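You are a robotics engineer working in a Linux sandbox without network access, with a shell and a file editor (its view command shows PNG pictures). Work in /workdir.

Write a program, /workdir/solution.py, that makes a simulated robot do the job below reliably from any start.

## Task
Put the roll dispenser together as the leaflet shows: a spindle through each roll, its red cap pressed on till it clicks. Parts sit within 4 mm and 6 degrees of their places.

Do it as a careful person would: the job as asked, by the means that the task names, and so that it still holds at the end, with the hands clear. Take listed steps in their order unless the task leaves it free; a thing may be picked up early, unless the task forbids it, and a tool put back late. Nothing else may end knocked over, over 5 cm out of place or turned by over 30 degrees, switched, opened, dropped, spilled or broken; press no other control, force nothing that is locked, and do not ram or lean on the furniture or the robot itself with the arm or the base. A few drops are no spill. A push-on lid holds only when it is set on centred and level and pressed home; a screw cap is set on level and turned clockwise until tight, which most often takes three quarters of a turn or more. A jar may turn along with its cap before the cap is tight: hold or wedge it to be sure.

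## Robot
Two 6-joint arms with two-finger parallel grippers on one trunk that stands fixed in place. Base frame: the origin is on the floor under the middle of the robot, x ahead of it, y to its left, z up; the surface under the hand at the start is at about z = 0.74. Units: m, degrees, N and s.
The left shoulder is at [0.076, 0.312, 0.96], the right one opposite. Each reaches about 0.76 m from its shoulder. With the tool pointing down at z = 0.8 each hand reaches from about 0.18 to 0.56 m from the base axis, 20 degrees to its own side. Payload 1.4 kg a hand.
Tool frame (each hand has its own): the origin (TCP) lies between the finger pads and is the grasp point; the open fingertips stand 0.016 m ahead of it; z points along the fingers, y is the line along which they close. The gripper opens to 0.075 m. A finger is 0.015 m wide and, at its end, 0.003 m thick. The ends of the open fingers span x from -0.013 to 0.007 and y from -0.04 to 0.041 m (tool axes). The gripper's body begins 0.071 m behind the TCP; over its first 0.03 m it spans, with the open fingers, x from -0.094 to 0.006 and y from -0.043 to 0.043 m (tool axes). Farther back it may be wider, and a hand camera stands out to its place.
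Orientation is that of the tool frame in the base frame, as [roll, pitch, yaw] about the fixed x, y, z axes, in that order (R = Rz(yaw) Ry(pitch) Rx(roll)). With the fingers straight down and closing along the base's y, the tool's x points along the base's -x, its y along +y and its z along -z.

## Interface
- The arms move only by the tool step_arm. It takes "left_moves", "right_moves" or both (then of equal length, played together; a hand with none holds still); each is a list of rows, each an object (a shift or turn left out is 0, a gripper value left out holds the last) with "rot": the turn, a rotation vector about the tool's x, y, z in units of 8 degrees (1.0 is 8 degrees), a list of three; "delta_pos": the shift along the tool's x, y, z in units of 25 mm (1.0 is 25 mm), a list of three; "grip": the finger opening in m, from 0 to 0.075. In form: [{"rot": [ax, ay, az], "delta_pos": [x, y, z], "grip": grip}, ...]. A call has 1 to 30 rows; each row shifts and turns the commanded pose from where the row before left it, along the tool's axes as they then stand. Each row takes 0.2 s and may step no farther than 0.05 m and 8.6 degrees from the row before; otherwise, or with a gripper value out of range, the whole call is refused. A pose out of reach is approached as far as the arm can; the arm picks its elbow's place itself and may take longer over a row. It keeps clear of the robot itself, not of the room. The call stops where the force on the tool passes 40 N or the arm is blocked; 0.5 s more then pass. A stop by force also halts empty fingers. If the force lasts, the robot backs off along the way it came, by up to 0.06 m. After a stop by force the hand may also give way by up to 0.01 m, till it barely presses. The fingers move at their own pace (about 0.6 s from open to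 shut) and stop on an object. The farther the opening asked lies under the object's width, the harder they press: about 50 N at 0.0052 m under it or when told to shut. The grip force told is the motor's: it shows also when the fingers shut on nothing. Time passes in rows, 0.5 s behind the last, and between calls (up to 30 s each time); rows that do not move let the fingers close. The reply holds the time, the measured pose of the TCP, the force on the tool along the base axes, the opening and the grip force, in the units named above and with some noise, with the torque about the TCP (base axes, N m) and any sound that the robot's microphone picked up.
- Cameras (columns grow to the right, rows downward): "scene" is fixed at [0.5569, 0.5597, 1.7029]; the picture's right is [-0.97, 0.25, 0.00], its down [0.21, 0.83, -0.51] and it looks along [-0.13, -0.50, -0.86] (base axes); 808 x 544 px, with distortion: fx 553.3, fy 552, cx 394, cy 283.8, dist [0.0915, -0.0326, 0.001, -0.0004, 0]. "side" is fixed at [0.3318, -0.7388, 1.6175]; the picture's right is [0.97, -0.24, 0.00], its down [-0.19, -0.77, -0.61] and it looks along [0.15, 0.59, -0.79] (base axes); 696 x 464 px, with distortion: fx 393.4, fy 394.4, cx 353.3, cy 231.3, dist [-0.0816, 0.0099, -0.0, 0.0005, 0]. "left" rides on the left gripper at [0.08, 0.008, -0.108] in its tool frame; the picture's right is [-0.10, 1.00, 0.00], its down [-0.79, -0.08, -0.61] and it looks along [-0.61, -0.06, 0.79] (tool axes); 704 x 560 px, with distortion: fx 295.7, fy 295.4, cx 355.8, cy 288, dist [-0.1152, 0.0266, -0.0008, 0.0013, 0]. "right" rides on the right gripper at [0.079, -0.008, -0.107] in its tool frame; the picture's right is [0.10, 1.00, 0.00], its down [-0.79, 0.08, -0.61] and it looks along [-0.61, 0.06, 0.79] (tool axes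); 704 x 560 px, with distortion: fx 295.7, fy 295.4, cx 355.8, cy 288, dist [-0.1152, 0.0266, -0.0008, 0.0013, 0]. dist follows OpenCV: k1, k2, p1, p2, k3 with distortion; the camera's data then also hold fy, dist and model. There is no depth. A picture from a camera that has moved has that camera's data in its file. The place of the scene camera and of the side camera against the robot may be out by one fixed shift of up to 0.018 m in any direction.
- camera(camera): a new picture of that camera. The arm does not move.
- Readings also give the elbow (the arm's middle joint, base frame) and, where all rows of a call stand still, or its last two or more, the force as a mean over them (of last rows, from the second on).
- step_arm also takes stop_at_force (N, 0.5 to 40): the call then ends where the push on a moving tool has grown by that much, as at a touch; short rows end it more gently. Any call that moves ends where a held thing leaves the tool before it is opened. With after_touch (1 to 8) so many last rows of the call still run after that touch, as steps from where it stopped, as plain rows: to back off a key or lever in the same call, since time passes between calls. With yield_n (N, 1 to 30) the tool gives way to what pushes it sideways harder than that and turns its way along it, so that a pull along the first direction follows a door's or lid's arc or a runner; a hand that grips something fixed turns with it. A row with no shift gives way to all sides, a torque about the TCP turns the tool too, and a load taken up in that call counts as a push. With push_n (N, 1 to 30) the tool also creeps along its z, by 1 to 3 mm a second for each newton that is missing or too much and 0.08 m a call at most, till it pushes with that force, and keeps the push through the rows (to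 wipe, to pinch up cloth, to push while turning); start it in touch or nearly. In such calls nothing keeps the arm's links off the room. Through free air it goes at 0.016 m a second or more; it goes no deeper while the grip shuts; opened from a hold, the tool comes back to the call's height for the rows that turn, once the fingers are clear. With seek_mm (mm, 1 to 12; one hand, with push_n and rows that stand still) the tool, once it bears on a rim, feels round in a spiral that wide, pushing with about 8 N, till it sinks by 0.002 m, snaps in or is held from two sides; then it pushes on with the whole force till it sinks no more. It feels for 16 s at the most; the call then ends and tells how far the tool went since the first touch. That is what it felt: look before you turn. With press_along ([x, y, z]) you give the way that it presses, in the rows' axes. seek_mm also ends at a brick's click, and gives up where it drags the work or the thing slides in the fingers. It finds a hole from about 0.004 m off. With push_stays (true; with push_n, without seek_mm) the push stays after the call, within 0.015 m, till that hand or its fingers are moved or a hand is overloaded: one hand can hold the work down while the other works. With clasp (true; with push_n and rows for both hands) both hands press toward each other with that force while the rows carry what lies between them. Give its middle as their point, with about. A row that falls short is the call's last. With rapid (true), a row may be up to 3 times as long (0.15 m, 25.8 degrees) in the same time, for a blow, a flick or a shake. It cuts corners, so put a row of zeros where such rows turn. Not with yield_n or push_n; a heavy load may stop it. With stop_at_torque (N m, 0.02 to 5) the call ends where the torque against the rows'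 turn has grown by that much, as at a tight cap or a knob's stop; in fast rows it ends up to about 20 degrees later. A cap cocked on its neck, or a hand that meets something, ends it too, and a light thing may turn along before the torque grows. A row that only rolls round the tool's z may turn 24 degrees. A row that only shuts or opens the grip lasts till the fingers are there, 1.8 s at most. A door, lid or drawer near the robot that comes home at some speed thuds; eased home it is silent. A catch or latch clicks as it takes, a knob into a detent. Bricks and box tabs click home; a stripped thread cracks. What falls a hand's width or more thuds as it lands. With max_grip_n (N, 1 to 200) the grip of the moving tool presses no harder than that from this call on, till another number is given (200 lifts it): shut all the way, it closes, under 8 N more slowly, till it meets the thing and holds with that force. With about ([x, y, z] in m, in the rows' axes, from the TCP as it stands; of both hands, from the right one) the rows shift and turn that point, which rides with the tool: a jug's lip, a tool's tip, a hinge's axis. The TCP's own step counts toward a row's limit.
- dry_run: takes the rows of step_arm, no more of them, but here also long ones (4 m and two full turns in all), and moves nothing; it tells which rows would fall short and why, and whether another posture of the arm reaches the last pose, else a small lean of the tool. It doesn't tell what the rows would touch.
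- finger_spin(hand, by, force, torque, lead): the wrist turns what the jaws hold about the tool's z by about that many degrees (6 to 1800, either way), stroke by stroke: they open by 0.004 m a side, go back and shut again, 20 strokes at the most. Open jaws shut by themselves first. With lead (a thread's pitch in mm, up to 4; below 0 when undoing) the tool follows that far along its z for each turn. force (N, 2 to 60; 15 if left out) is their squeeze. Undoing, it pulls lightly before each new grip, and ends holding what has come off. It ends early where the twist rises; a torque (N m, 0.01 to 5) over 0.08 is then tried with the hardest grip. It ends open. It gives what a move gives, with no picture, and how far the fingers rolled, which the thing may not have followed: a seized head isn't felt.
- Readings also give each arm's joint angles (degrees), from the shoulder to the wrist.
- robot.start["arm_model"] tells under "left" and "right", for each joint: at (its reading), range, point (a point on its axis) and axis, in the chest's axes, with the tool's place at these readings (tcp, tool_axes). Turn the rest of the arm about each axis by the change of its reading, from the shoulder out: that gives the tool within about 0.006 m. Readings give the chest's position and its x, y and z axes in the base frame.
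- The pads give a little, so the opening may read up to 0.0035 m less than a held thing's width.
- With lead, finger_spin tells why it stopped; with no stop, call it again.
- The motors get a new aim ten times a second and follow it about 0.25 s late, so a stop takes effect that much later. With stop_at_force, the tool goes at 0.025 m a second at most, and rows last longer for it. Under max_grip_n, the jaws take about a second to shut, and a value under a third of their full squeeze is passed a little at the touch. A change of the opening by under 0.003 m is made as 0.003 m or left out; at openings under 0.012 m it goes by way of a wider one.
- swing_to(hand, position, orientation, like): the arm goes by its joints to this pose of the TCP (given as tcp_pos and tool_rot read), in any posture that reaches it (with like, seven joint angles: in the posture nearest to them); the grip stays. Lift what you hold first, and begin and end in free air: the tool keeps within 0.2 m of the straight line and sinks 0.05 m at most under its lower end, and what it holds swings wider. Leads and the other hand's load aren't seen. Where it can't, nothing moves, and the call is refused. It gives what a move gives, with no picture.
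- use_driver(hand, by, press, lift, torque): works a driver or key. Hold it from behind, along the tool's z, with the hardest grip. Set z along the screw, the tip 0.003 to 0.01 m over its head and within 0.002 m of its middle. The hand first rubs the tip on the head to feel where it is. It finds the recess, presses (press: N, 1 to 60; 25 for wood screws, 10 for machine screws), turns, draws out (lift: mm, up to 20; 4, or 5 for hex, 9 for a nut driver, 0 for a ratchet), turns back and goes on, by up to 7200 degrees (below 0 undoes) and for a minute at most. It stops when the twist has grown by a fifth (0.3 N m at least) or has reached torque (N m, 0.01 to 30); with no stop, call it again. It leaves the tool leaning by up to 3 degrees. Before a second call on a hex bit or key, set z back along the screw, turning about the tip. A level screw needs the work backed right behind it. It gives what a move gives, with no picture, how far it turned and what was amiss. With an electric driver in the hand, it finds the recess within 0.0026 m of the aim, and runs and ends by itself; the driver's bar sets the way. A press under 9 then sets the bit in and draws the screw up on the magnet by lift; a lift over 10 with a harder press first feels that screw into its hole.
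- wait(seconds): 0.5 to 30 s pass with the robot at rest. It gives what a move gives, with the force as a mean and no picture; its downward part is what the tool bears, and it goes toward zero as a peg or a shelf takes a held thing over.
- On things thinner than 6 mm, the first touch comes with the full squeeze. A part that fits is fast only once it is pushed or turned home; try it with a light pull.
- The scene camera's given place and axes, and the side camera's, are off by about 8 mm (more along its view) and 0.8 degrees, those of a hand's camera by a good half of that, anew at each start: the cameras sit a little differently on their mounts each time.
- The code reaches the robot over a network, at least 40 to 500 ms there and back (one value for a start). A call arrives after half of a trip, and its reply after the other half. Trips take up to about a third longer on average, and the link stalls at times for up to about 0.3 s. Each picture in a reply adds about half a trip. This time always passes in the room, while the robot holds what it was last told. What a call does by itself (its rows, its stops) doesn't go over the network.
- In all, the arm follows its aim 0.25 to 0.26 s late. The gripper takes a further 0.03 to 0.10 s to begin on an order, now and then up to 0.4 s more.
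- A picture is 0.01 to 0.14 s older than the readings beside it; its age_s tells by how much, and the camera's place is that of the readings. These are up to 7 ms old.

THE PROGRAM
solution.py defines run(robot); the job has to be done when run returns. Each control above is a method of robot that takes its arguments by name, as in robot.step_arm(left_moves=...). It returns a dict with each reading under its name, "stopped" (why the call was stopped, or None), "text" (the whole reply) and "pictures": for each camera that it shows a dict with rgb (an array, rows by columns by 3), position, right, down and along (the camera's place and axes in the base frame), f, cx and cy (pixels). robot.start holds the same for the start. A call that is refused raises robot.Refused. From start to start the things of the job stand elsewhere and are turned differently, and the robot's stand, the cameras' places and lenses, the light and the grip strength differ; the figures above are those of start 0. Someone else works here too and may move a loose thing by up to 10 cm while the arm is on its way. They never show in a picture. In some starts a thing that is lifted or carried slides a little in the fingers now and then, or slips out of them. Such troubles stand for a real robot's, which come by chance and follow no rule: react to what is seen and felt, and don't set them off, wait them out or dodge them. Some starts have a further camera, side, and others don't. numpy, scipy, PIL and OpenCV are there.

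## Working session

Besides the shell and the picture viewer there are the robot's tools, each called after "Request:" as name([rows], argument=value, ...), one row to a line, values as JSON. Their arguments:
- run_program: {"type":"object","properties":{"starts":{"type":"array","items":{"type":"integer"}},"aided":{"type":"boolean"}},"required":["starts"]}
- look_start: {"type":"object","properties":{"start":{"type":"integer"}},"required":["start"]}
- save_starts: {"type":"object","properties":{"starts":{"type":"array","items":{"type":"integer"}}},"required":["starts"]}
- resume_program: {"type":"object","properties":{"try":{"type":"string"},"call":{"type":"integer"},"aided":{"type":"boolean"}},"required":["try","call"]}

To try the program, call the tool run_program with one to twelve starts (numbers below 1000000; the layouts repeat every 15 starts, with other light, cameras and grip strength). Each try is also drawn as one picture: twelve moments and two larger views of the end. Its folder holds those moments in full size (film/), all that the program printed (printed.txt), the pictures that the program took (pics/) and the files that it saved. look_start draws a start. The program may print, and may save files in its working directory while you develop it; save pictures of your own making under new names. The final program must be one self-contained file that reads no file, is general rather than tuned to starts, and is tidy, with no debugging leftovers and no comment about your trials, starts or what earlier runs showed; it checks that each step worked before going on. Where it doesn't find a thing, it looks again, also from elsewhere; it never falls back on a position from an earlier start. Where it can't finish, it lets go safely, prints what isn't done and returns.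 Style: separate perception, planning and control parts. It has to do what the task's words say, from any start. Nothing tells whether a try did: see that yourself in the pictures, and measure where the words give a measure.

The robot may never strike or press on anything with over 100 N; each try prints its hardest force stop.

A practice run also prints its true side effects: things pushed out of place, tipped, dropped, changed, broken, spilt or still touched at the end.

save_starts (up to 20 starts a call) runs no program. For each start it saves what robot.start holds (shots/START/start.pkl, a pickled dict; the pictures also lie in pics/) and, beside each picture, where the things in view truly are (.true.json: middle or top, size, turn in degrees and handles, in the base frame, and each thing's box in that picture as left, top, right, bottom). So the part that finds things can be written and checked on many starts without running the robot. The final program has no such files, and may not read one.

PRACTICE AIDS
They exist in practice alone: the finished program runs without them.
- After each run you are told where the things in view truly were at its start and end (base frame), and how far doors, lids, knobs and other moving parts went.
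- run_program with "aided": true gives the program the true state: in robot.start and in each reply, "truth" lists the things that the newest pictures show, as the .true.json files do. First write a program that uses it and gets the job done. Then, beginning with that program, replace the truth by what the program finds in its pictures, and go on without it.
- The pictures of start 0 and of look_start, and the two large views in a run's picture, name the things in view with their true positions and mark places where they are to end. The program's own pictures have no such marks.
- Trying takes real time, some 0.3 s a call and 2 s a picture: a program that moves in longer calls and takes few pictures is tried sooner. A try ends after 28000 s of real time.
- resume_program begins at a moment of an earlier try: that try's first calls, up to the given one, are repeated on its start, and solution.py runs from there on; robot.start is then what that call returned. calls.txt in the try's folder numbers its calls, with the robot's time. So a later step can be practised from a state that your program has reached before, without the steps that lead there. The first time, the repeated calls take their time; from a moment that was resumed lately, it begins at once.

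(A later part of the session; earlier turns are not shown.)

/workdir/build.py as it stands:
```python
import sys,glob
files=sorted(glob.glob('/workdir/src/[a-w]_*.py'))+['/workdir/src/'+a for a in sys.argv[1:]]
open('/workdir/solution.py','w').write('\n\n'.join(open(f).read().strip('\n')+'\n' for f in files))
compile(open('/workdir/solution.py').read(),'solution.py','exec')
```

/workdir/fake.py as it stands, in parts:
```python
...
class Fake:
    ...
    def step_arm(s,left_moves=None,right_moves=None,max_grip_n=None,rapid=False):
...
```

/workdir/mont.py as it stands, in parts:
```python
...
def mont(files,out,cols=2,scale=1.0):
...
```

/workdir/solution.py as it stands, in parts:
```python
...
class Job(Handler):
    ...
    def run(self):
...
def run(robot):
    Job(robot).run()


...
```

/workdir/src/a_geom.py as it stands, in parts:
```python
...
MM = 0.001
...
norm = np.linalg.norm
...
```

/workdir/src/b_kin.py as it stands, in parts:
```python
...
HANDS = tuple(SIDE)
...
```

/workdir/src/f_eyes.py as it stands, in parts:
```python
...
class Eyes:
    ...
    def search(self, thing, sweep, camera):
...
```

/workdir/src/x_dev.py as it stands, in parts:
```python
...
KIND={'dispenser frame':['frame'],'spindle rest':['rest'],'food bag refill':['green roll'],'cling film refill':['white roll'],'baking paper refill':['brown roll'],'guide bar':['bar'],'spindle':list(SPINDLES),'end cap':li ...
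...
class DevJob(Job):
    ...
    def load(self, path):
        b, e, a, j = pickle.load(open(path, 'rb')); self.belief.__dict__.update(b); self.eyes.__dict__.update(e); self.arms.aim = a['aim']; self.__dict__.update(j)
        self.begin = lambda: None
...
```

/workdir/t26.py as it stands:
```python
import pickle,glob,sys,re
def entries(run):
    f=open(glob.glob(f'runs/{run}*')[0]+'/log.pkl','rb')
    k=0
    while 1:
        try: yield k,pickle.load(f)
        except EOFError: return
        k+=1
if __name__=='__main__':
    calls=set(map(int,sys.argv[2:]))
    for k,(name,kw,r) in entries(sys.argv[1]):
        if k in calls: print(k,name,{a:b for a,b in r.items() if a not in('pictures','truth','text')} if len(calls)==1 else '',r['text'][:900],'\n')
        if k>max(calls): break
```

Request:
run_program(starts=[45,47,51,52,54,58], aided=true)

```text
start 45: the program ran to its end; ended at 502 s after 256 calls; force stops 0; side effects: dp spindle on the floor; picture: runs/016_start45/film.png
truly, at the start (base frame, m): dispenser frame middle [0.329, 0.037, 0.769], turned -177.0 degrees; baking paper refill middle [0.369, 0.314, 0.762], turned -93.0 degrees; cling film refill middle [0.723, 0.286, 0.762], turned 14.0 degrees; food bag refill middle [0.569, -0.042, 0.762], turned 27.0 degrees; spindle middle [0.414, -0.312, 0.761], turned 3.0 degrees; spindle middle [0.474, -0.309, 0.761], turned 3.0 degrees; spindle middle [0.534, -0.306, 0.761], turned 3.0 degrees; guide bar middle [0.509, -0.533, 0.751], turned 171.0 degrees; end cap middle [0.521, 0.275, 0.754], turned 19.0 degrees; end cap middle [0.437, 0.347, 0.754], turned -22.0 degrees; end cap middle [0.567, 0.385, 0.754], turned -16.0 degrees; spindle rest middle [0.473, -0.298, 0.752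], turned -87.0 degrees
truly, at the end (base frame, m): dispenser frame middle [0.393, 0.035, 0.769], turned -87.0 degrees; baking paper refill middle [0.348, 0.036, 0.776], turned 93.0 degrees; cling film refill middle [0.41, 0.036, 0.776], turned -87.0 degrees; food bag refill middle [0.47, 0.039, 0.776], turned -87.0 degrees; spindle middle [0.498, -0.216, 0.754], turned 176.0 degrees; spindle middle [0.443, -0.245, 0.759], turned 166.0 degrees; spindle middle [-0.082, -0.454, 0.011], turned 63.0 degrees; guide bar middle [0.517, -0.183, 0.768], turned -163.0 degrees; end cap middle [0.496, 0.255, 0.754], turned 16.0 degrees; end cap middle [0.421, 0.302, 0.752], turned -100.0 degrees; end cap middle [0.465, 0.168, 0.752], turned -72.0 degrees; spindle rest middle [0.475, -0.297, 0.752], turned -88.0 degrees; foil sample middle [0.298, -0.799, 0.751], turned -2.0 degrees
truly, parts that move: sample box inner wall turns from 90 (shut) to 0 (open) degrees: -0 at the start, -0 to -0 on the way, -0 at the end; sample box wall top turns from 90 (shut) to 0 (open) degrees: -0 at the start, -0 to -0 on the way, -0 at the end; sample box left front ear turns from 90 (shut) to 0 (open) degrees: -0 at the start, -0 to -0 on the way, -0 at the end

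start 47: the program ran to its end; ended at 397 s after 186 calls; force stops 0; side effects: none; picture: runs/016_start47/film.png
truly, at the start (base frame, m): dispenser frame middle [0.553, -0.029, 0.769], turned -92.0 degrees; baking paper refill middle [0.525, 0.208, 0.762], turned -81.0 degrees; cling film refill middle [0.623, 0.236, 0.762], turned -83.0 degrees; food bag refill middle [0.371, 0.251, 0.762], turned -165.0 degrees; spindle middle [0.435, -0.303, 0.761], turned -9.0 degrees; spindle middle [0.494, -0.312, 0.761], turned -9.0 degrees; spindle middle [0.554, -0.322, 0.761], turned -9.0 degrees; guide bar middle [0.625, -0.56, 0.751], turned -145.0 degrees; end cap middle [0.426, 0.34, 0.754], turned -4.0 degrees; end cap middle [0.352, 0.467, 0.754], turned 13.0 degrees; end cap middle [0.479, 0.381, 0.754], turned -37.0 degrees; spindle rest middle [0.496, -0.301, 0.752], turned -99.0 degrees; red label screen middle [0.457, 0.775, 0.746], turned -85.0 degrees
truly, at the end (base frame, m): dispenser frame middle [0.358, 0.042, 0.769], turned -84.0 degrees; baking paper refill middle [0.68, 0.147, 0.762], turned -88.0 degrees; cling film refill middle [0.374, 0.043, 0.776], turned 96.0 degrees; food bag refill middle [0.435, 0.052, 0.776], turned 96.0 degrees; spindle middle [0.438, -0.285, 0.761], turned 171.0 degrees; spindle middle [0.495, -0.312, 0.761], turned -9.0 degrees; spindle middle [0.212, -0.187, 0.747], turned 143.0 degrees; guide bar middle [0.576, -0.18, 0.765], turned -101.0 degrees; end cap middle [0.433, 0.337, 0.754], turned 27.0 degrees; end cap middle [0.364, 0.421, 0.754], turned 11.0 degrees; end cap middle [0.425, 0.196, 0.754], turned 6.0 degrees; spindle rest middle [0.496, -0.301, 0.752], turned -99.0 degrees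; foil sample middle [0.298, -0.799, 0.751], turned -2.0 degrees
truly, parts that move: sample box inner wall turns from 90 (shut) to 0 (open) degrees: -0 at the start, -0 to -0 on the way, -0 at the end; sample box left front ear turns from 90 (shut) to 0 (open) degrees: -0 at the start, -0 to -0 on the way, -0 at the end
  call 77
Trying again: the brown roll is out of reach

start 51: the program ran to its end; ended at 485 s after 246 calls; force stops 1, the hardest at 62 N; side effects: none; picture: runs/016_start51/film.png
truly, at the start (base frame, m): dispenser frame middle [0.53, 0.171, 0.769], turned -94.0 degrees; baking paper refill middle [0.519, 0.413, 0.762], turned -86.0 degrees; cling film refill middle [0.676, 0.454, 0.762], turned -53.0 degrees; food bag refill middle [0.32, 0.315, 0.762], turned 86.0 degrees; spindle middle [0.401, -0.125, 0.761], turned 8.0 degrees; spindle middle [0.461, -0.117, 0.761], turned 8.0 degrees; spindle middle [0.52, -0.109, 0.761], turned 8.0 degrees; guide bar middle [0.643, -0.167, 0.751], turned -91.0 degrees; end cap middle [0.321, 0.555, 0.754], turned -22.0 degrees; end cap middle [0.321, 0.619, 0.754], turned 15.0 degrees; end cap middle [0.5, 0.619, 0.754], turned 30.0 degrees; foil sample middle [0.298, -0.599, 0.751], turned -2.0 degrees; paper sample middle [0.473, -0.604, 0.751], turned 3.0 degrees; spindle rest middle [0.459, -0.106, 0.752], turned -82.0 degrees; sample box inner wall middle [0.388, -0.719, 0.741], turned to -0.0 degrees (shut 90.0, open 0.0); sample box wall top middle [0.388, -0.75, 0.741], turned to -0.0 degrees (shut 90.0, open 0.0)
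truly, at the end (base frame, m): dispenser frame middle [0.328, 0.217, 0.769], turned -76.0 degrees; baking paper refill middle [0.377, 0.475, 0.762], turned -149.0 degrees; cling film refill middle [0.282, 0.222, 0.786], turned 60.0 degrees; food bag refill middle [0.39, 0.147, 0.786], turned 14.0 degrees; spindle middle [0.477, -0.015, 0.754], turned 12.0 degrees; spindle middle [0.389, -0.035, 0.761], turned -162.0 degrees; spindle middle [0.519, -0.11, 0.761], turned 7.0 degrees; guide bar middle [0.33, 0.161, 0.819], turned -71.0 degrees; end cap middle [0.321, 0.555, 0.754], turned -22.0 degrees; end cap middle [0.37, 0.358, 0.752], turned -84.0 degrees; end cap middle [0.5, 0.537, 0.752], turned -68.0 degrees; foil sample middle [0.298, -0.599, 0.751], turned -2.0 degrees; paper sample middle [0.473, -0.604, 0.751], turned 3.0 degrees; sample box inner wall middle [0.388, -0.719, 0.741], turned to -0.0 degrees (shut 90.0, open 0.0); sample box wall top middle [0.388, -0.75, 0.741], turned to -0.0 degrees (shut 90.0, open 0.0); sample box right front ear middle [0.251, -0.782, 0.741], turned to -0.0 degrees (shut 90.0, open 0.0)
truly, parts that move: sample box inner wall turns from 90 (shut) to 0 (open) degrees: -0 at the start, -0 to -0 on the way, -0 at the end; sample box wall top turns from 90 (shut) to 0 (open) degrees: -0 at the start, -0 to -0 on the way, -0 at the end; sample box right front ear turns from 90 (shut) to 0 (open) degrees: -0 at the start, -0 to -0 on the way, -0 at the end
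  call 106
Trying again: a move was stopped in row 3 (left hand): the force on the tool passed its limit at 62 N (the readings are from after the stop); the commanded pose is now the measured one

start 52: the program ran to its end; ended at 421 s after 214 calls; force stops 0; side effects: dp bar on the floor; picture: runs/016_start52/film.png
truly, at the start (base frame, m): dispenser frame middle [0.534, 0.027, 0.769], turned -89.0 degrees; baking paper refill middle [0.553, 0.294, 0.762], turned -73.0 degrees; cling film refill middle [0.713, 0.355, 0.762], turned 105.0 degrees; food bag refill middle [0.419, 0.291, 0.762], turned -111.0 degrees; spindle middle [0.45, -0.252, 0.761], turned 2.0 degrees; spindle middle [0.51, -0.25, 0.761], turned 2.0 degrees; spindle middle [0.57, -0.248, 0.761], turned 2.0 degrees; guide bar middle [0.426, -0.439, 0.751], turned -4.0 degrees; end cap middle [0.39, 0.435, 0.754], turned -7.0 degrees; end cap middle [0.443, 0.444, 0.754], turned 10.0 degrees; end cap middle [0.611, 0.448, 0.754], turned 16.0 degrees; spindle rest middle [0.509, -0.239, 0.752], turned -88.0 degrees; foil sample middle [0.348, -0.749, 0.751], turned -2.0 degrees
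truly, at the end (base frame, m): dispenser frame middle [0.417, 0.103, 0.769], turned -71.0 degrees; baking paper refill middle [0.529, 0.208, 0.797], turned -152.0 degrees; cling film refill middle [0.434, 0.069, 0.801], turned -37.0 degrees; food bag refill middle [0.487, 0.13, 0.776], turned 109.0 degrees; spindle middle [0.677, -0.072, 0.751], turned 21.0 degrees; spindle middle [0.5, -0.131, 0.761], turned 8.0 degrees; spindle middle [0.469, -0.142, 0.754], turned -176.0 degrees; guide bar middle [0.289, -0.091, 0.039], turned 139.0 degrees; end cap middle [0.37, 0.305, 0.752], turned 107.0 degrees; end cap middle [0.463, 0.383, 0.754], turned 84.0 degrees; end cap middle [0.611, 0.448, 0.754], turned 16.0 degrees; spindle rest middle [0.508, -0.24, 0.752], turned -87.0 degrees; foil sample middle [0.348, -0.749, 0.751], turned -2.0 degrees
truly, parts that move: sample box inner wall turns from 90 (shut) to 0 (open) degrees: -0 at the start, -0 to -0 on the way, -0 at the end

start 54: the program ran to its end; ended at 483 s after 216 calls; force stops 0; side effects: none; picture: runs/016_start54/film.png
truly, at the start (base frame, m): dispenser frame middle [0.503, 0.091, 0.769], turned -80.0 degrees; baking paper refill middle [0.57, 0.525, 0.762], turned -92.0 degrees; cling film refill middle [0.647, 0.355, 0.762], turned -95.0 degrees; food bag refill middle [0.327, 0.338, 0.762], turned 147.0 degrees; spindle middle [0.514, -0.192, 0.761], turned -2.0 degrees; spindle middle [0.574, -0.194, 0.761], turned -2.0 degrees; spindle middle [0.634, -0.196, 0.761], turned -2.0 degrees; guide bar middle [0.474, -0.378, 0.751], turned 168.0 degrees; end cap middle [0.469, 0.365, 0.754], turned 0.0 degrees; end cap middle [0.51, 0.578, 0.754], turned -19.0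 degrees; end cap middle [0.508, 0.444, 0.754], turned 32.0 degrees; foil sample middle [0.298, -0.699, 0.751], turned -2.0 degrees; paper sample middle [0.473, -0.704, 0.751], turned 3.0 degrees; spindle rest middle [0.574, -0.183, 0.752], turned -92.0 degrees
truly, at the end (base frame, m): dispenser frame middle [0.371, 0.129, 0.769], turned -104.0 degrees; baking paper refill middle [0.329, 0.452, 0.762], turned -120.0 degrees; cling film refill middle [0.387, 0.124, 0.776], turned 76.0 degrees; food bag refill middle [0.298, 0.954, 0.762], turned -175.0 degrees; spindle middle [0.369, -0.139, 0.751], turned -18.0 degrees; spindle middle [0.395, -0.141, 0.751], turned 165.0 degrees; spindle middle [0.21, -0.079, 0.747], turned -32.0 degrees; guide bar middle [0.494, -0.292, 0.753], turned 149.0 degrees; end cap middle [0.37, 0.288, 0.754], turned -14.0 degrees; end cap middle [0.51, 0.578, 0.754], turned -19.0 degrees; end cap middle [0.492, 0.343, 0.752], turned 162.0 degrees; foil sample middle [0.298, -0.699, 0.751], turned -2.0 degrees; paper sample middle [0.473, -0.704, 0.751], turned 3.0 degrees; spindle rest middle [0.574, -0.182, 0.752], turned -92.0 degrees
  call 103
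Trying again: the left hand has no clear way

start 58: the program ran to its end; ended at 513 s after 223 calls; force stops 1, the hardest at 40 N; side effects: none; picture: runs/016_start58/film.png
truly, at the start (base frame, m): dispenser frame middle [0.57, 0.047, 0.769], turned -91.0 degrees; baking paper refill middle [0.576, 0.29, 0.762], turned -94.0 degrees; cling film refill middle [0.656, 0.28, 0.762], turned -84.0 degrees; food bag refill middle [0.39, 0.283, 0.762], turned -6.0 degrees; spindle middle [0.392, -0.279, 0.761], turned 26.0 degrees; spindle middle [0.446, -0.254, 0.761], turned 26.0 degrees; spindle middle [0.501, -0.228, 0.761], turned 26.0 degrees; guide bar middle [0.67, -0.483, 0.751], turned -2.0 degrees; end cap middle [0.478, 0.421, 0.754], turned 9.0 degrees; end cap middle [0.514, 0.507, 0.754], turned -2.0 degrees; end cap middle [0.44, 0.347, 0.754], turned -19.0 degrees; spindle rest middle [0.441, -0.244, 0.752], turned -64.0 degrees
truly, at the end (base frame, m): dispenser frame middle [0.425, 0.099, 0.769], turned -85.0 degrees; baking paper refill middle [0.494, 0.182, 0.786], turned -177.0 degrees; cling film refill middle [0.423, 0.083, 0.786], turned 140.0 degrees; food bag refill middle [0.396, 0.341, 0.762], turned -5.0 degrees; spindle middle [0.415, -0.251, 0.765], turned -133.0 degrees; spindle middle [0.535, -0.174, 0.764], turned -8.0 degrees; spindle middle [0.497, -0.239, 0.765], turned 29.0 degrees; guide bar middle [0.659, -0.271, 0.751], turned 21.0 degrees; end cap middle [0.427, 0.249, 0.754], turned 5.0 degrees; end cap middle [0.511, 0.284, 0.752], turned -109.0 degrees; end cap middle [0.436, 0.392, 0.754], turned -7.0 degrees; spindle rest middle [0.44, -0.244, 0.752], turned -65.0 degrees; foil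 sample middle [0.348, -0.749, 0.751], turned -2.0 degrees
truly, parts that move: sample box inner wall turns from 90 (shut) to 0 (open) degrees: -0 at the start, -0 to -0 on the way, -0 at the end
  call 50
Trying again: the green roll is no longer in the left hand
```

```bash
cd /workdir && cat > t45.py <<'EOF'
from t26 import *
# list the drops: where released, where it ended, whether found
import re
for d in sorted(glob.glob('runs/016_start*')):
    L=open(d+'/trace.txt').read().split('\n'); print(d)
    for i,l in enumerate(L):
        if l.startswith('DROP'):
            name=re.match(r'DROP (.*) at',l).group(1); at=np.array(re.search(r'\[(.*)\]',l).group(1).split(),float)
            j=next(k for k in range(i,len(L)) if L[k].startswith(('FOUND','END')))
            T=[x for x in L[i:j] if x.startswith('TRUE')]
            looks=[x.split()[0]+x.split()[2][0:2] for x in L[i:j] if ' LOOK ' in x]
            C=[np.array(eval(re.search(r'\[.*\]',x).group(0)))*1000 for x in T]
            k=int(np.argmin([norm(c[:2]-at[:2]) for c in C])) if C else None
            print('  ',name,at,'->',T[k].split(' [')[1] if C else None,L[j].split()[-1],*looks)
EOF
python3 t45.py
```

```text
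runs/016_start45Traceback (most recent call last):
  File "/workdir/t45.py", line 8, in <module>
    name=re.match(r'DROP (.*) at',l).group(1); at=np.array(re.search(r'\[(.*)\]',l).group(1).split(),float)
                                                  ^^
NameError: name 'np' is not defined
```

```bash
cd /workdir && cat t26.py; sed -i '1a import numpy as np; from numpy.linalg import norm' t45.py; python3 t45.py
```

```text
import pickle,glob,sys,re
def entries(run):
    f=open(glob.glob(f'runs/{run}*')[0]+'/log.pkl','rb')
    k=0
    while 1:
        try: yield k,pickle.load(f)
        except EOFError: return
        k+=1
if __name__=='__main__':
    calls=set(map(int,sys.argv[2:]))
    for k,(name,kw,r) in entries(sys.argv[1]):
        if k in calls: print(k,name,{a:b for a,b in r.items() if a not in('pictures','truth','text')} if len(calls)==1 else '',r['text'][:900],'\n')
        if k>max(calls): break
runs/016_start45
   green roll [468.  43. 831.] -> 0.507, 0.062, 0.79] -61.0 17 True 58sc 59si
   brown roll [341.  34. 836.] -> 0.348, 0.036, 0.776] 93.0 64 False 116sc 117si 119le
   spindle 1 [ 477. -215.  804.] -> 0.498, -0.216, 0.754] 176.0 93 True 135sc 136si 138ri
   spindle 2 [ 417. -216.  818.] -> 0.443, -0.245, 0.759] 166.0 95 True 151sc 152si
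   spindle 3 [ 355. -221.  819.] -> 0.443, -0.245, 0.759] 166.0 95 False 166sc 167si 169ri
   cap 1 [456. 195. 779.] -> 0.465, 0.168, 0.752] -72.0 0 True 188sc 189si
   cap 2 [429. 208. 809.] -> 0.465, 0.168, 0.752] -72.0 0 True 206sc 207si
   cap 3 [419. 298. 808.] -> 0.421, 0.302, 0.752] -100.0 0 True 222sc 223si
   bar [ 530. -317.  831.] -> 0.538, -0.398, 0.757] -168.0 12 True 235sc 236si
   bar [ 477. -166.  843.] -> 0.517, -0.183, 0.768] -163.0 9 False 250sc 251si 253ri
runs/016_start47
   green roll [430.  56. 814.] -> 0.435, 0.052, 0.776] 96.0 24 False 46sc 47si 49le
   white roll [373.  45. 834.] -> 0.374, 0.043, 0.776] 96.0 12 False 61sc 62si 64le
   brown roll [413. 102. 852.] -> 0.68, 0.147, 0.762] -88.0 155 True 76sc 77si
   spindle 1 [ 454. -228.  825.] -> 0.438, -0.284, 0.761] 171.0 90 True 95sc 96si
   spindle 3 [ 341. -214.  819.] -> 0.438, -0.285, 0.761] 171.0 90 False 112sc 113si 115ri
   cap 1 [414. 205. 783.] -> 0.425, 0.196, 0.754] 6.0 90 True 131sc 132si
   cap 2 [401. 267. 808.] -> 0.425, 0.196, 0.754] 6.0 90 True 148sc 149si
   cap 3 [361. 310. 807.] -> 0.433, 0.337, 0.754] 27.0 90 True 163sc 164si
   bar [ 538. -126.  833.] -> 0.576, -0.18, 0.765] -101.0 36 False 180sc 181si 183ri
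runs/016_start51
   green roll [419. 298. 850.] -> 0.389, 0.155, 0.786] 7.0 45 False 56sc 57si 59le
   brown roll [493. 324. 841.] -> 0.496, 0.389, 0.762] -85.0 23 True 91sc 92si
   spindle 1 [483. -14. 804.] -> 0.479, -0.015, 0.754] 12.0 93 True 134sc 135si
   spindle 2 [424. -27. 801.] -> 0.389, -0.035, 0.761] -162.0 89 False 153sc 154si 156ri
   spindle 3 [493. -80. 821.] -> 0.519, -0.11, 0.761] 7.0 90 True 168sc 169si
   cap 1 [389. 385. 790.] -> 0.37, 0.358, 0.752] -84.0 0 True 188sc 189si
   cap 3 [503. 570. 830.] -> 0.5, 0.537, 0.752] -68.0 0 False 223sc 224si 226le
   bar [279. 188. 875.] -> 0.33, 0.161, 0.819] -71.0 0 False 240sc 241si 243le
runs/016_start52
   green roll [503. 365. 849.] -> 0.584, 0.761, 0.762] 162.0 163 True 54sc 55si 57le
   white roll [466. 131. 874.] -> 0.434, 0.069, 0.801] -37.0 93 False 90sc 91si 93le
   brown roll [461. 165. 852.] -> 0.529, 0.208, 0.797] -152.0 52 False 107sc 108si 110le
   spindle 1 [ 578. -119.  799.] -> 0.677, -0.072, 0.751] 21.0 92 True 126sc 127si
   spindle 2 [ 519. -138.  796.] -> 0.503, -0.131, 0.761] 2.0 90 True 142sc 143si
   spindle 3 [ 464. -159.  802.] -> 0.469, -0.142, 0.754] -176.0 93 False 159sc 160si 162ri
   cap 2 [421. 301. 803.] -> 0.463, 0.383, 0.754] 84.0 90 True 179sc 180si
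   cap 3 [335. 230. 810.] -> 0.37, 0.305, 0.752] 107.0 180 True 194sc 195si
   bar [341.  71. 823.] -> 0.289, -0.091, 0.039] 139.0 164 False 208sc 209si 211le
runs/016_start54
   green roll [387. 211. 860.] -> 0.298, 0.954, 0.762] -175.0 80 False 44sc 45si 47le
   white roll [603. 313. 869.] -> 0.713, 0.322, 0.762] -106.0 52 True 61sc 62si
   brown roll [322. 149. 862.] -> 0.223, 0.142, 0.773] 130.0 141 True 93sc 94si
   spindle 1 [ 395. -142.  819.] -> 0.383, -0.143, 0.751] 170.0 92 True 127sc 128si 130ri
   spindle 2 [ 455. -150.  838.] -> 0.391, -0.14, 0.751] 165.0 92 True 142sc 143si
   spindle 3 [ 280. -114.  821.] -> 0.21, -0.079, 0.747] -32.0 90 False 159sc 160si 162ri
   cap 1 [494. 255. 809.] -> 0.492, 0.343, 0.752] 162.0 180 True 179sc 180si
   cap 3 [376. 283. 791.] -> 0.37, 0.288, 0.754] -14.0 90 True 197sc 198si
   bar [ 505. -197.  831.] -> 0.494, -0.292, 0.753] 149.0 70 False 210sc 211si 213ri
runs/016_start58
   green roll [430. 236. 860.] -> 0.397, 0.359, 0.762] -6.0 111 True 42sc 43si
   white roll [438. 117. 876.] -> 0.425, 0.085, 0.786] 137.0 180 False 70sc 71si 73le
   brown roll [457. 173. 861.] -> 0.494, 0.182, 0.786] -177.0 23 False 85sc 86si 88le
   spindle 1 [ 495. -177.  825.] -> 0.5, -0.228, 0.761] 25.0 90 False 102sc 103si 105ri
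   spindle 2 [ 460. -156.  797.] -> 0.524, -0.153, 0.763] -2.0 97 False 125sc 126si 128ri
   spindle 3 [ 474. -202.  830.] -> 0.502, -0.231, 0.761] 25.0 90 False 140sc 141si 143ri
   cap 1 [479. 269. 828.] -> 0.511, 0.284, 0.752] -109.0 0 True 156sc 157si
   cap 2 [427. 253. 789.] -> 0.427, 0.249, 0.754] 5.0 90 True 172sc 173si
   cap 3 [418. 325. 824.] -> 0.436, 0.392, 0.754] -7.0 90 True 187sc 188si
   bar [ 610. -206.  826.] -> 0.64, -0.278, 0.765] 22.0 7 True 201sc 202si
```

```bash
cd /workdir && cat > t46.py <<'EOF'
from t26 import *
import json
calls=[]
for k,(name,kw,r) in entries('015_start31'):
    if 38<=k<=40: calls.append(json.loads(json.dumps(kw,default=float)))
    if k>40: break
print(calls[0])
calls[0]['max_grip_n']=200
open('solution.py','w').write('CALLS=%r\ndef run(robot):\n    for kw in CALLS:\n        r=robot.step_arm(**kw); print(r["time"],r["left_tcp_pos"],r["left_width"],r["left_finger_force"],r["stopped"])\n'%calls)
EOF
python3 t46.py; sed -n 36,41p runs/015_start31/calls.txt | cut -c1-120; grep -n -B3 "TROUBLE the green roll is no" runs/016_start58/trace.txt | cut -c1-200
```

```text
{'left_moves': [{'rot': [0.0, 0.0, 0.0], 'delta_pos': [0.0, 0.0, 0.0], 'grip': 0.0}], 'max_grip_n': 20}
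36 86.5 s step_arm
37 87.5 s step_arm
38 89.5 s step_arm
39 91.3 s step_arm
40 93.8 s step_arm
41 95.6 s wait
38-  36 t87 carry>lift>line L n5 at[387 283 826] F[ 1  0 -3] w43.7 lead[0 0 0 0 0 0] push0 on frame [-169.2   68.4   79.6] [-202.8 -108.5   80.2]  
39-DROP green roll at [430. 236. 860.]
40-  38 t90 carry>go>travel L n12 at[430 236 866] F[-2  1  0] w59.7 lead[0 0 0 0 0 0] push0   
41:TROUBLE the green roll is no longer in the left hand
--
53-  47 t105 take>close_in>line L n3 at[394 360 769] F[0 0 1] w59.7 lead[0 0 0 0 0 1] push0   
54-  48 t107 take>close_in>grip L n1 at[393 360 769] F[0 0 2] w43.7 lead[0 0 0 0 0 0] push0   
55-  50 t110 fetch>lift>line L n5 at[394 360 812] F[ 0  0 -1] w0.0 lead[0 0 0 0 0 0] push0   
56:TROUBLE the green roll is no longer in the left hand ['attempt', '<lambda>', 'method', 'seat_roll', 'fetch', 'lift', 'line', 'play', 'play', 'check_loads']
```

Request:
resume_program(try="015_start31", call=37, aided=true)

```text
start 31: the program ran to its end; ended at 93 s after 3 calls; force stops 0; side effects: none; picture: runs/017_start31/film.png
truly, at the start (base frame, m): dispenser frame middle [0.512, 0.25, 0.769], turned -85.0 degrees; baking paper refill middle [0.25, 0.682, 0.762], turned -90.0 degrees; cling film refill middle [0.271, 0.342, 0.762], turned 72.0 degrees; food bag refill middle [0.561, 0.514, 0.762], turned -73.0 degrees; spindle middle [0.299, -0.072, 0.761], turned 32.0 degrees; spindle middle [0.35, -0.04, 0.761], turned 32.0 degrees; spindle middle [0.401, -0.008, 0.761], turned 32.0 degrees; guide bar middle [0.511, -0.253, 0.751], turned -14.0 degrees; end cap middle [0.378, 0.642, 0.754], turned 11.0 degrees; end cap middle [0.5, 0.701, 0.754], turned -4.0 degrees; end cap middle [0.444,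 0.674, 0.754], turned -19.0 degrees; spindle rest middle [0.344, -0.031, 0.752], turned -58.0 degrees
truly, at the end (base frame, m): dispenser frame middle [0.478, 0.3, 0.769], turned -107.0 degrees; baking paper refill middle [0.25, 0.682, 0.762], turned -90.0 degrees; cling film refill middle [0.271, 0.342, 0.762], turned 72.0 degrees; food bag refill middle [0.761, 0.573, 0.762], turned -74.0 degrees; spindle middle [0.299, -0.072, 0.761], turned 32.0 degrees; spindle middle [0.35, -0.04, 0.761], turned 32.0 degrees; spindle middle [0.401, -0.008, 0.761], turned 32.0 degrees; guide bar middle [0.511, -0.253, 0.751], turned -14.0 degrees; end cap middle [0.378, 0.642, 0.754], turned 11.0 degrees; end cap middle [0.5, 0.701, 0.754], turned -4.0 degrees; end cap middle [0.444, 0.674, 0.754], turned -19.0 degrees; foil sample middle [0.248, -0.549, 0.751], turned -2.0 degrees; paper sample middle [0.423, -0.554, 0.751], turned 3.0 degrees; sample box inner wall middle [0.338, -0.669, 0.741], turned to -0.0 degrees (shut 90.0, open 0.0); leaflet middle [0.78, 0.224, 0.873], turned -94.0 degrees; sample box wall top middle [0.338, -0.7, 0.741], turned to -0.0 degrees (shut 90.0, open 0.0)
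truly, parts that move: sample box inner wall turns from 90 (shut) to 0 (open) degrees: -0 at the start, -0 to -0 on the way, -0 at the end; sample box front wall turns from 90 (shut) to 0 (open) degrees: -0 at the start, -0 to -0 on the way, -0 at the end; sample box right front ear turns from 90 (shut) to 0 (open) degrees: -0 at the start, -0 to -0 on the way, -0 at the end; sample box wall top turns from 90 (shut) to 0 (open) degrees: -0 at the start, -0 to -0 on the way, -0 at the end
89.2 [0.5597, 0.5168, 0.7711] 0.044 58.9 None
91.0 [0.5575, 0.5164, 0.8244] 0.044 58.7 None
93.2 [0.5352, 0.4704, 0.8787] 0.0 44.4 stopped in row 5 (left hand): the held thing left the tool; the commanded pose is now the measured one
```

```bash
cd /workdir && python3 build.py x_dev.py && cat > t47.py <<'EOF'
# test set of fallen things: (run, call, camera, thing, true centre, yaw, tilt, z range)
from dev import *
from t26 import entries
import re
S=[]
for d in sorted(glob.glob('runs/016_start*')):
    L=open(d+'/trace.txt').read().split('\n'); todo={}; prev=None
    for i,l in enumerate(L):
        if l.startswith('DROP'):
            name=re.match(r'DROP (.*) at',l).group(1); at=np.array(re.search(r'\[(.*)\]',l).group(1).split(),float)*MM
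            j=next(k for k in range(i,len(L)) if L[k].startswith(('FOUND','END')))
            for x in L[i:j]:
                if ' LOOK ' in x: todo[int(x.split()[0])]=(name,at)
    last=None; before=None
    for k,(n,kw,r) in entries(d[5:]):
        if n in('camera',) and k in todo:
            name,at=todo[k]
            if kw['camera']=='scene':
                c=[t for t in r['truth'] if name in KIND.get(t['name'],[])]
                old=[t['centre'] for t in before if name in KIND.get(t['name'],[])]
                c.sort(key=lambda t:-min([norm(np.array(t['centre'])-o) for o in old]+[1]))
                tr=c[0] if c and (len(c)>=len(old)) else None
                before=r['truth']
            pickle.dump(r['pictures'][kw['camera']],open(f'fallen/{d[-2:]}_{k}.pkl','wb'))
            S.append((d,k,kw['camera'],name,at,tr))
        elif n=='start': before=r['truth']
        elif n=='camera' and kw['camera']=='scene': before=r['truth']
pickle.dump(S,open('fallen/set.pkl','wb')); print(len(S))
ims=[]
for d,k,cam,name,at,tr in S:
    if cam in HANDS and tr and tr['centre'][2]>0.7:
        p=pickle.load(open(f'fallen/{d[-2:]}_{k}.pkl','rb')); im=p['rgb'][0:380,100:600,::-1].copy(); cv2.putText(im,f'{d[-2:]}_{k} {name}',(5,25),0,.9,(0,255,255),2); ims.append(im)
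print(len(ims)); mont(ims,'v/a.png',5,0.62)
EOF
mkdir -p fallen; python3 t47.py; grep -h "close_in>grip.* w19\|close_in>grip.* w2[01]" runs/01[1-6]*/trace.txt | grep -o " w[0-9.]*" | sort | uniq -c
```

```text
136
24
      6  w19.1
     13  w19.2
      2  w19.3
      5  w19.4
      1  w19.5
```

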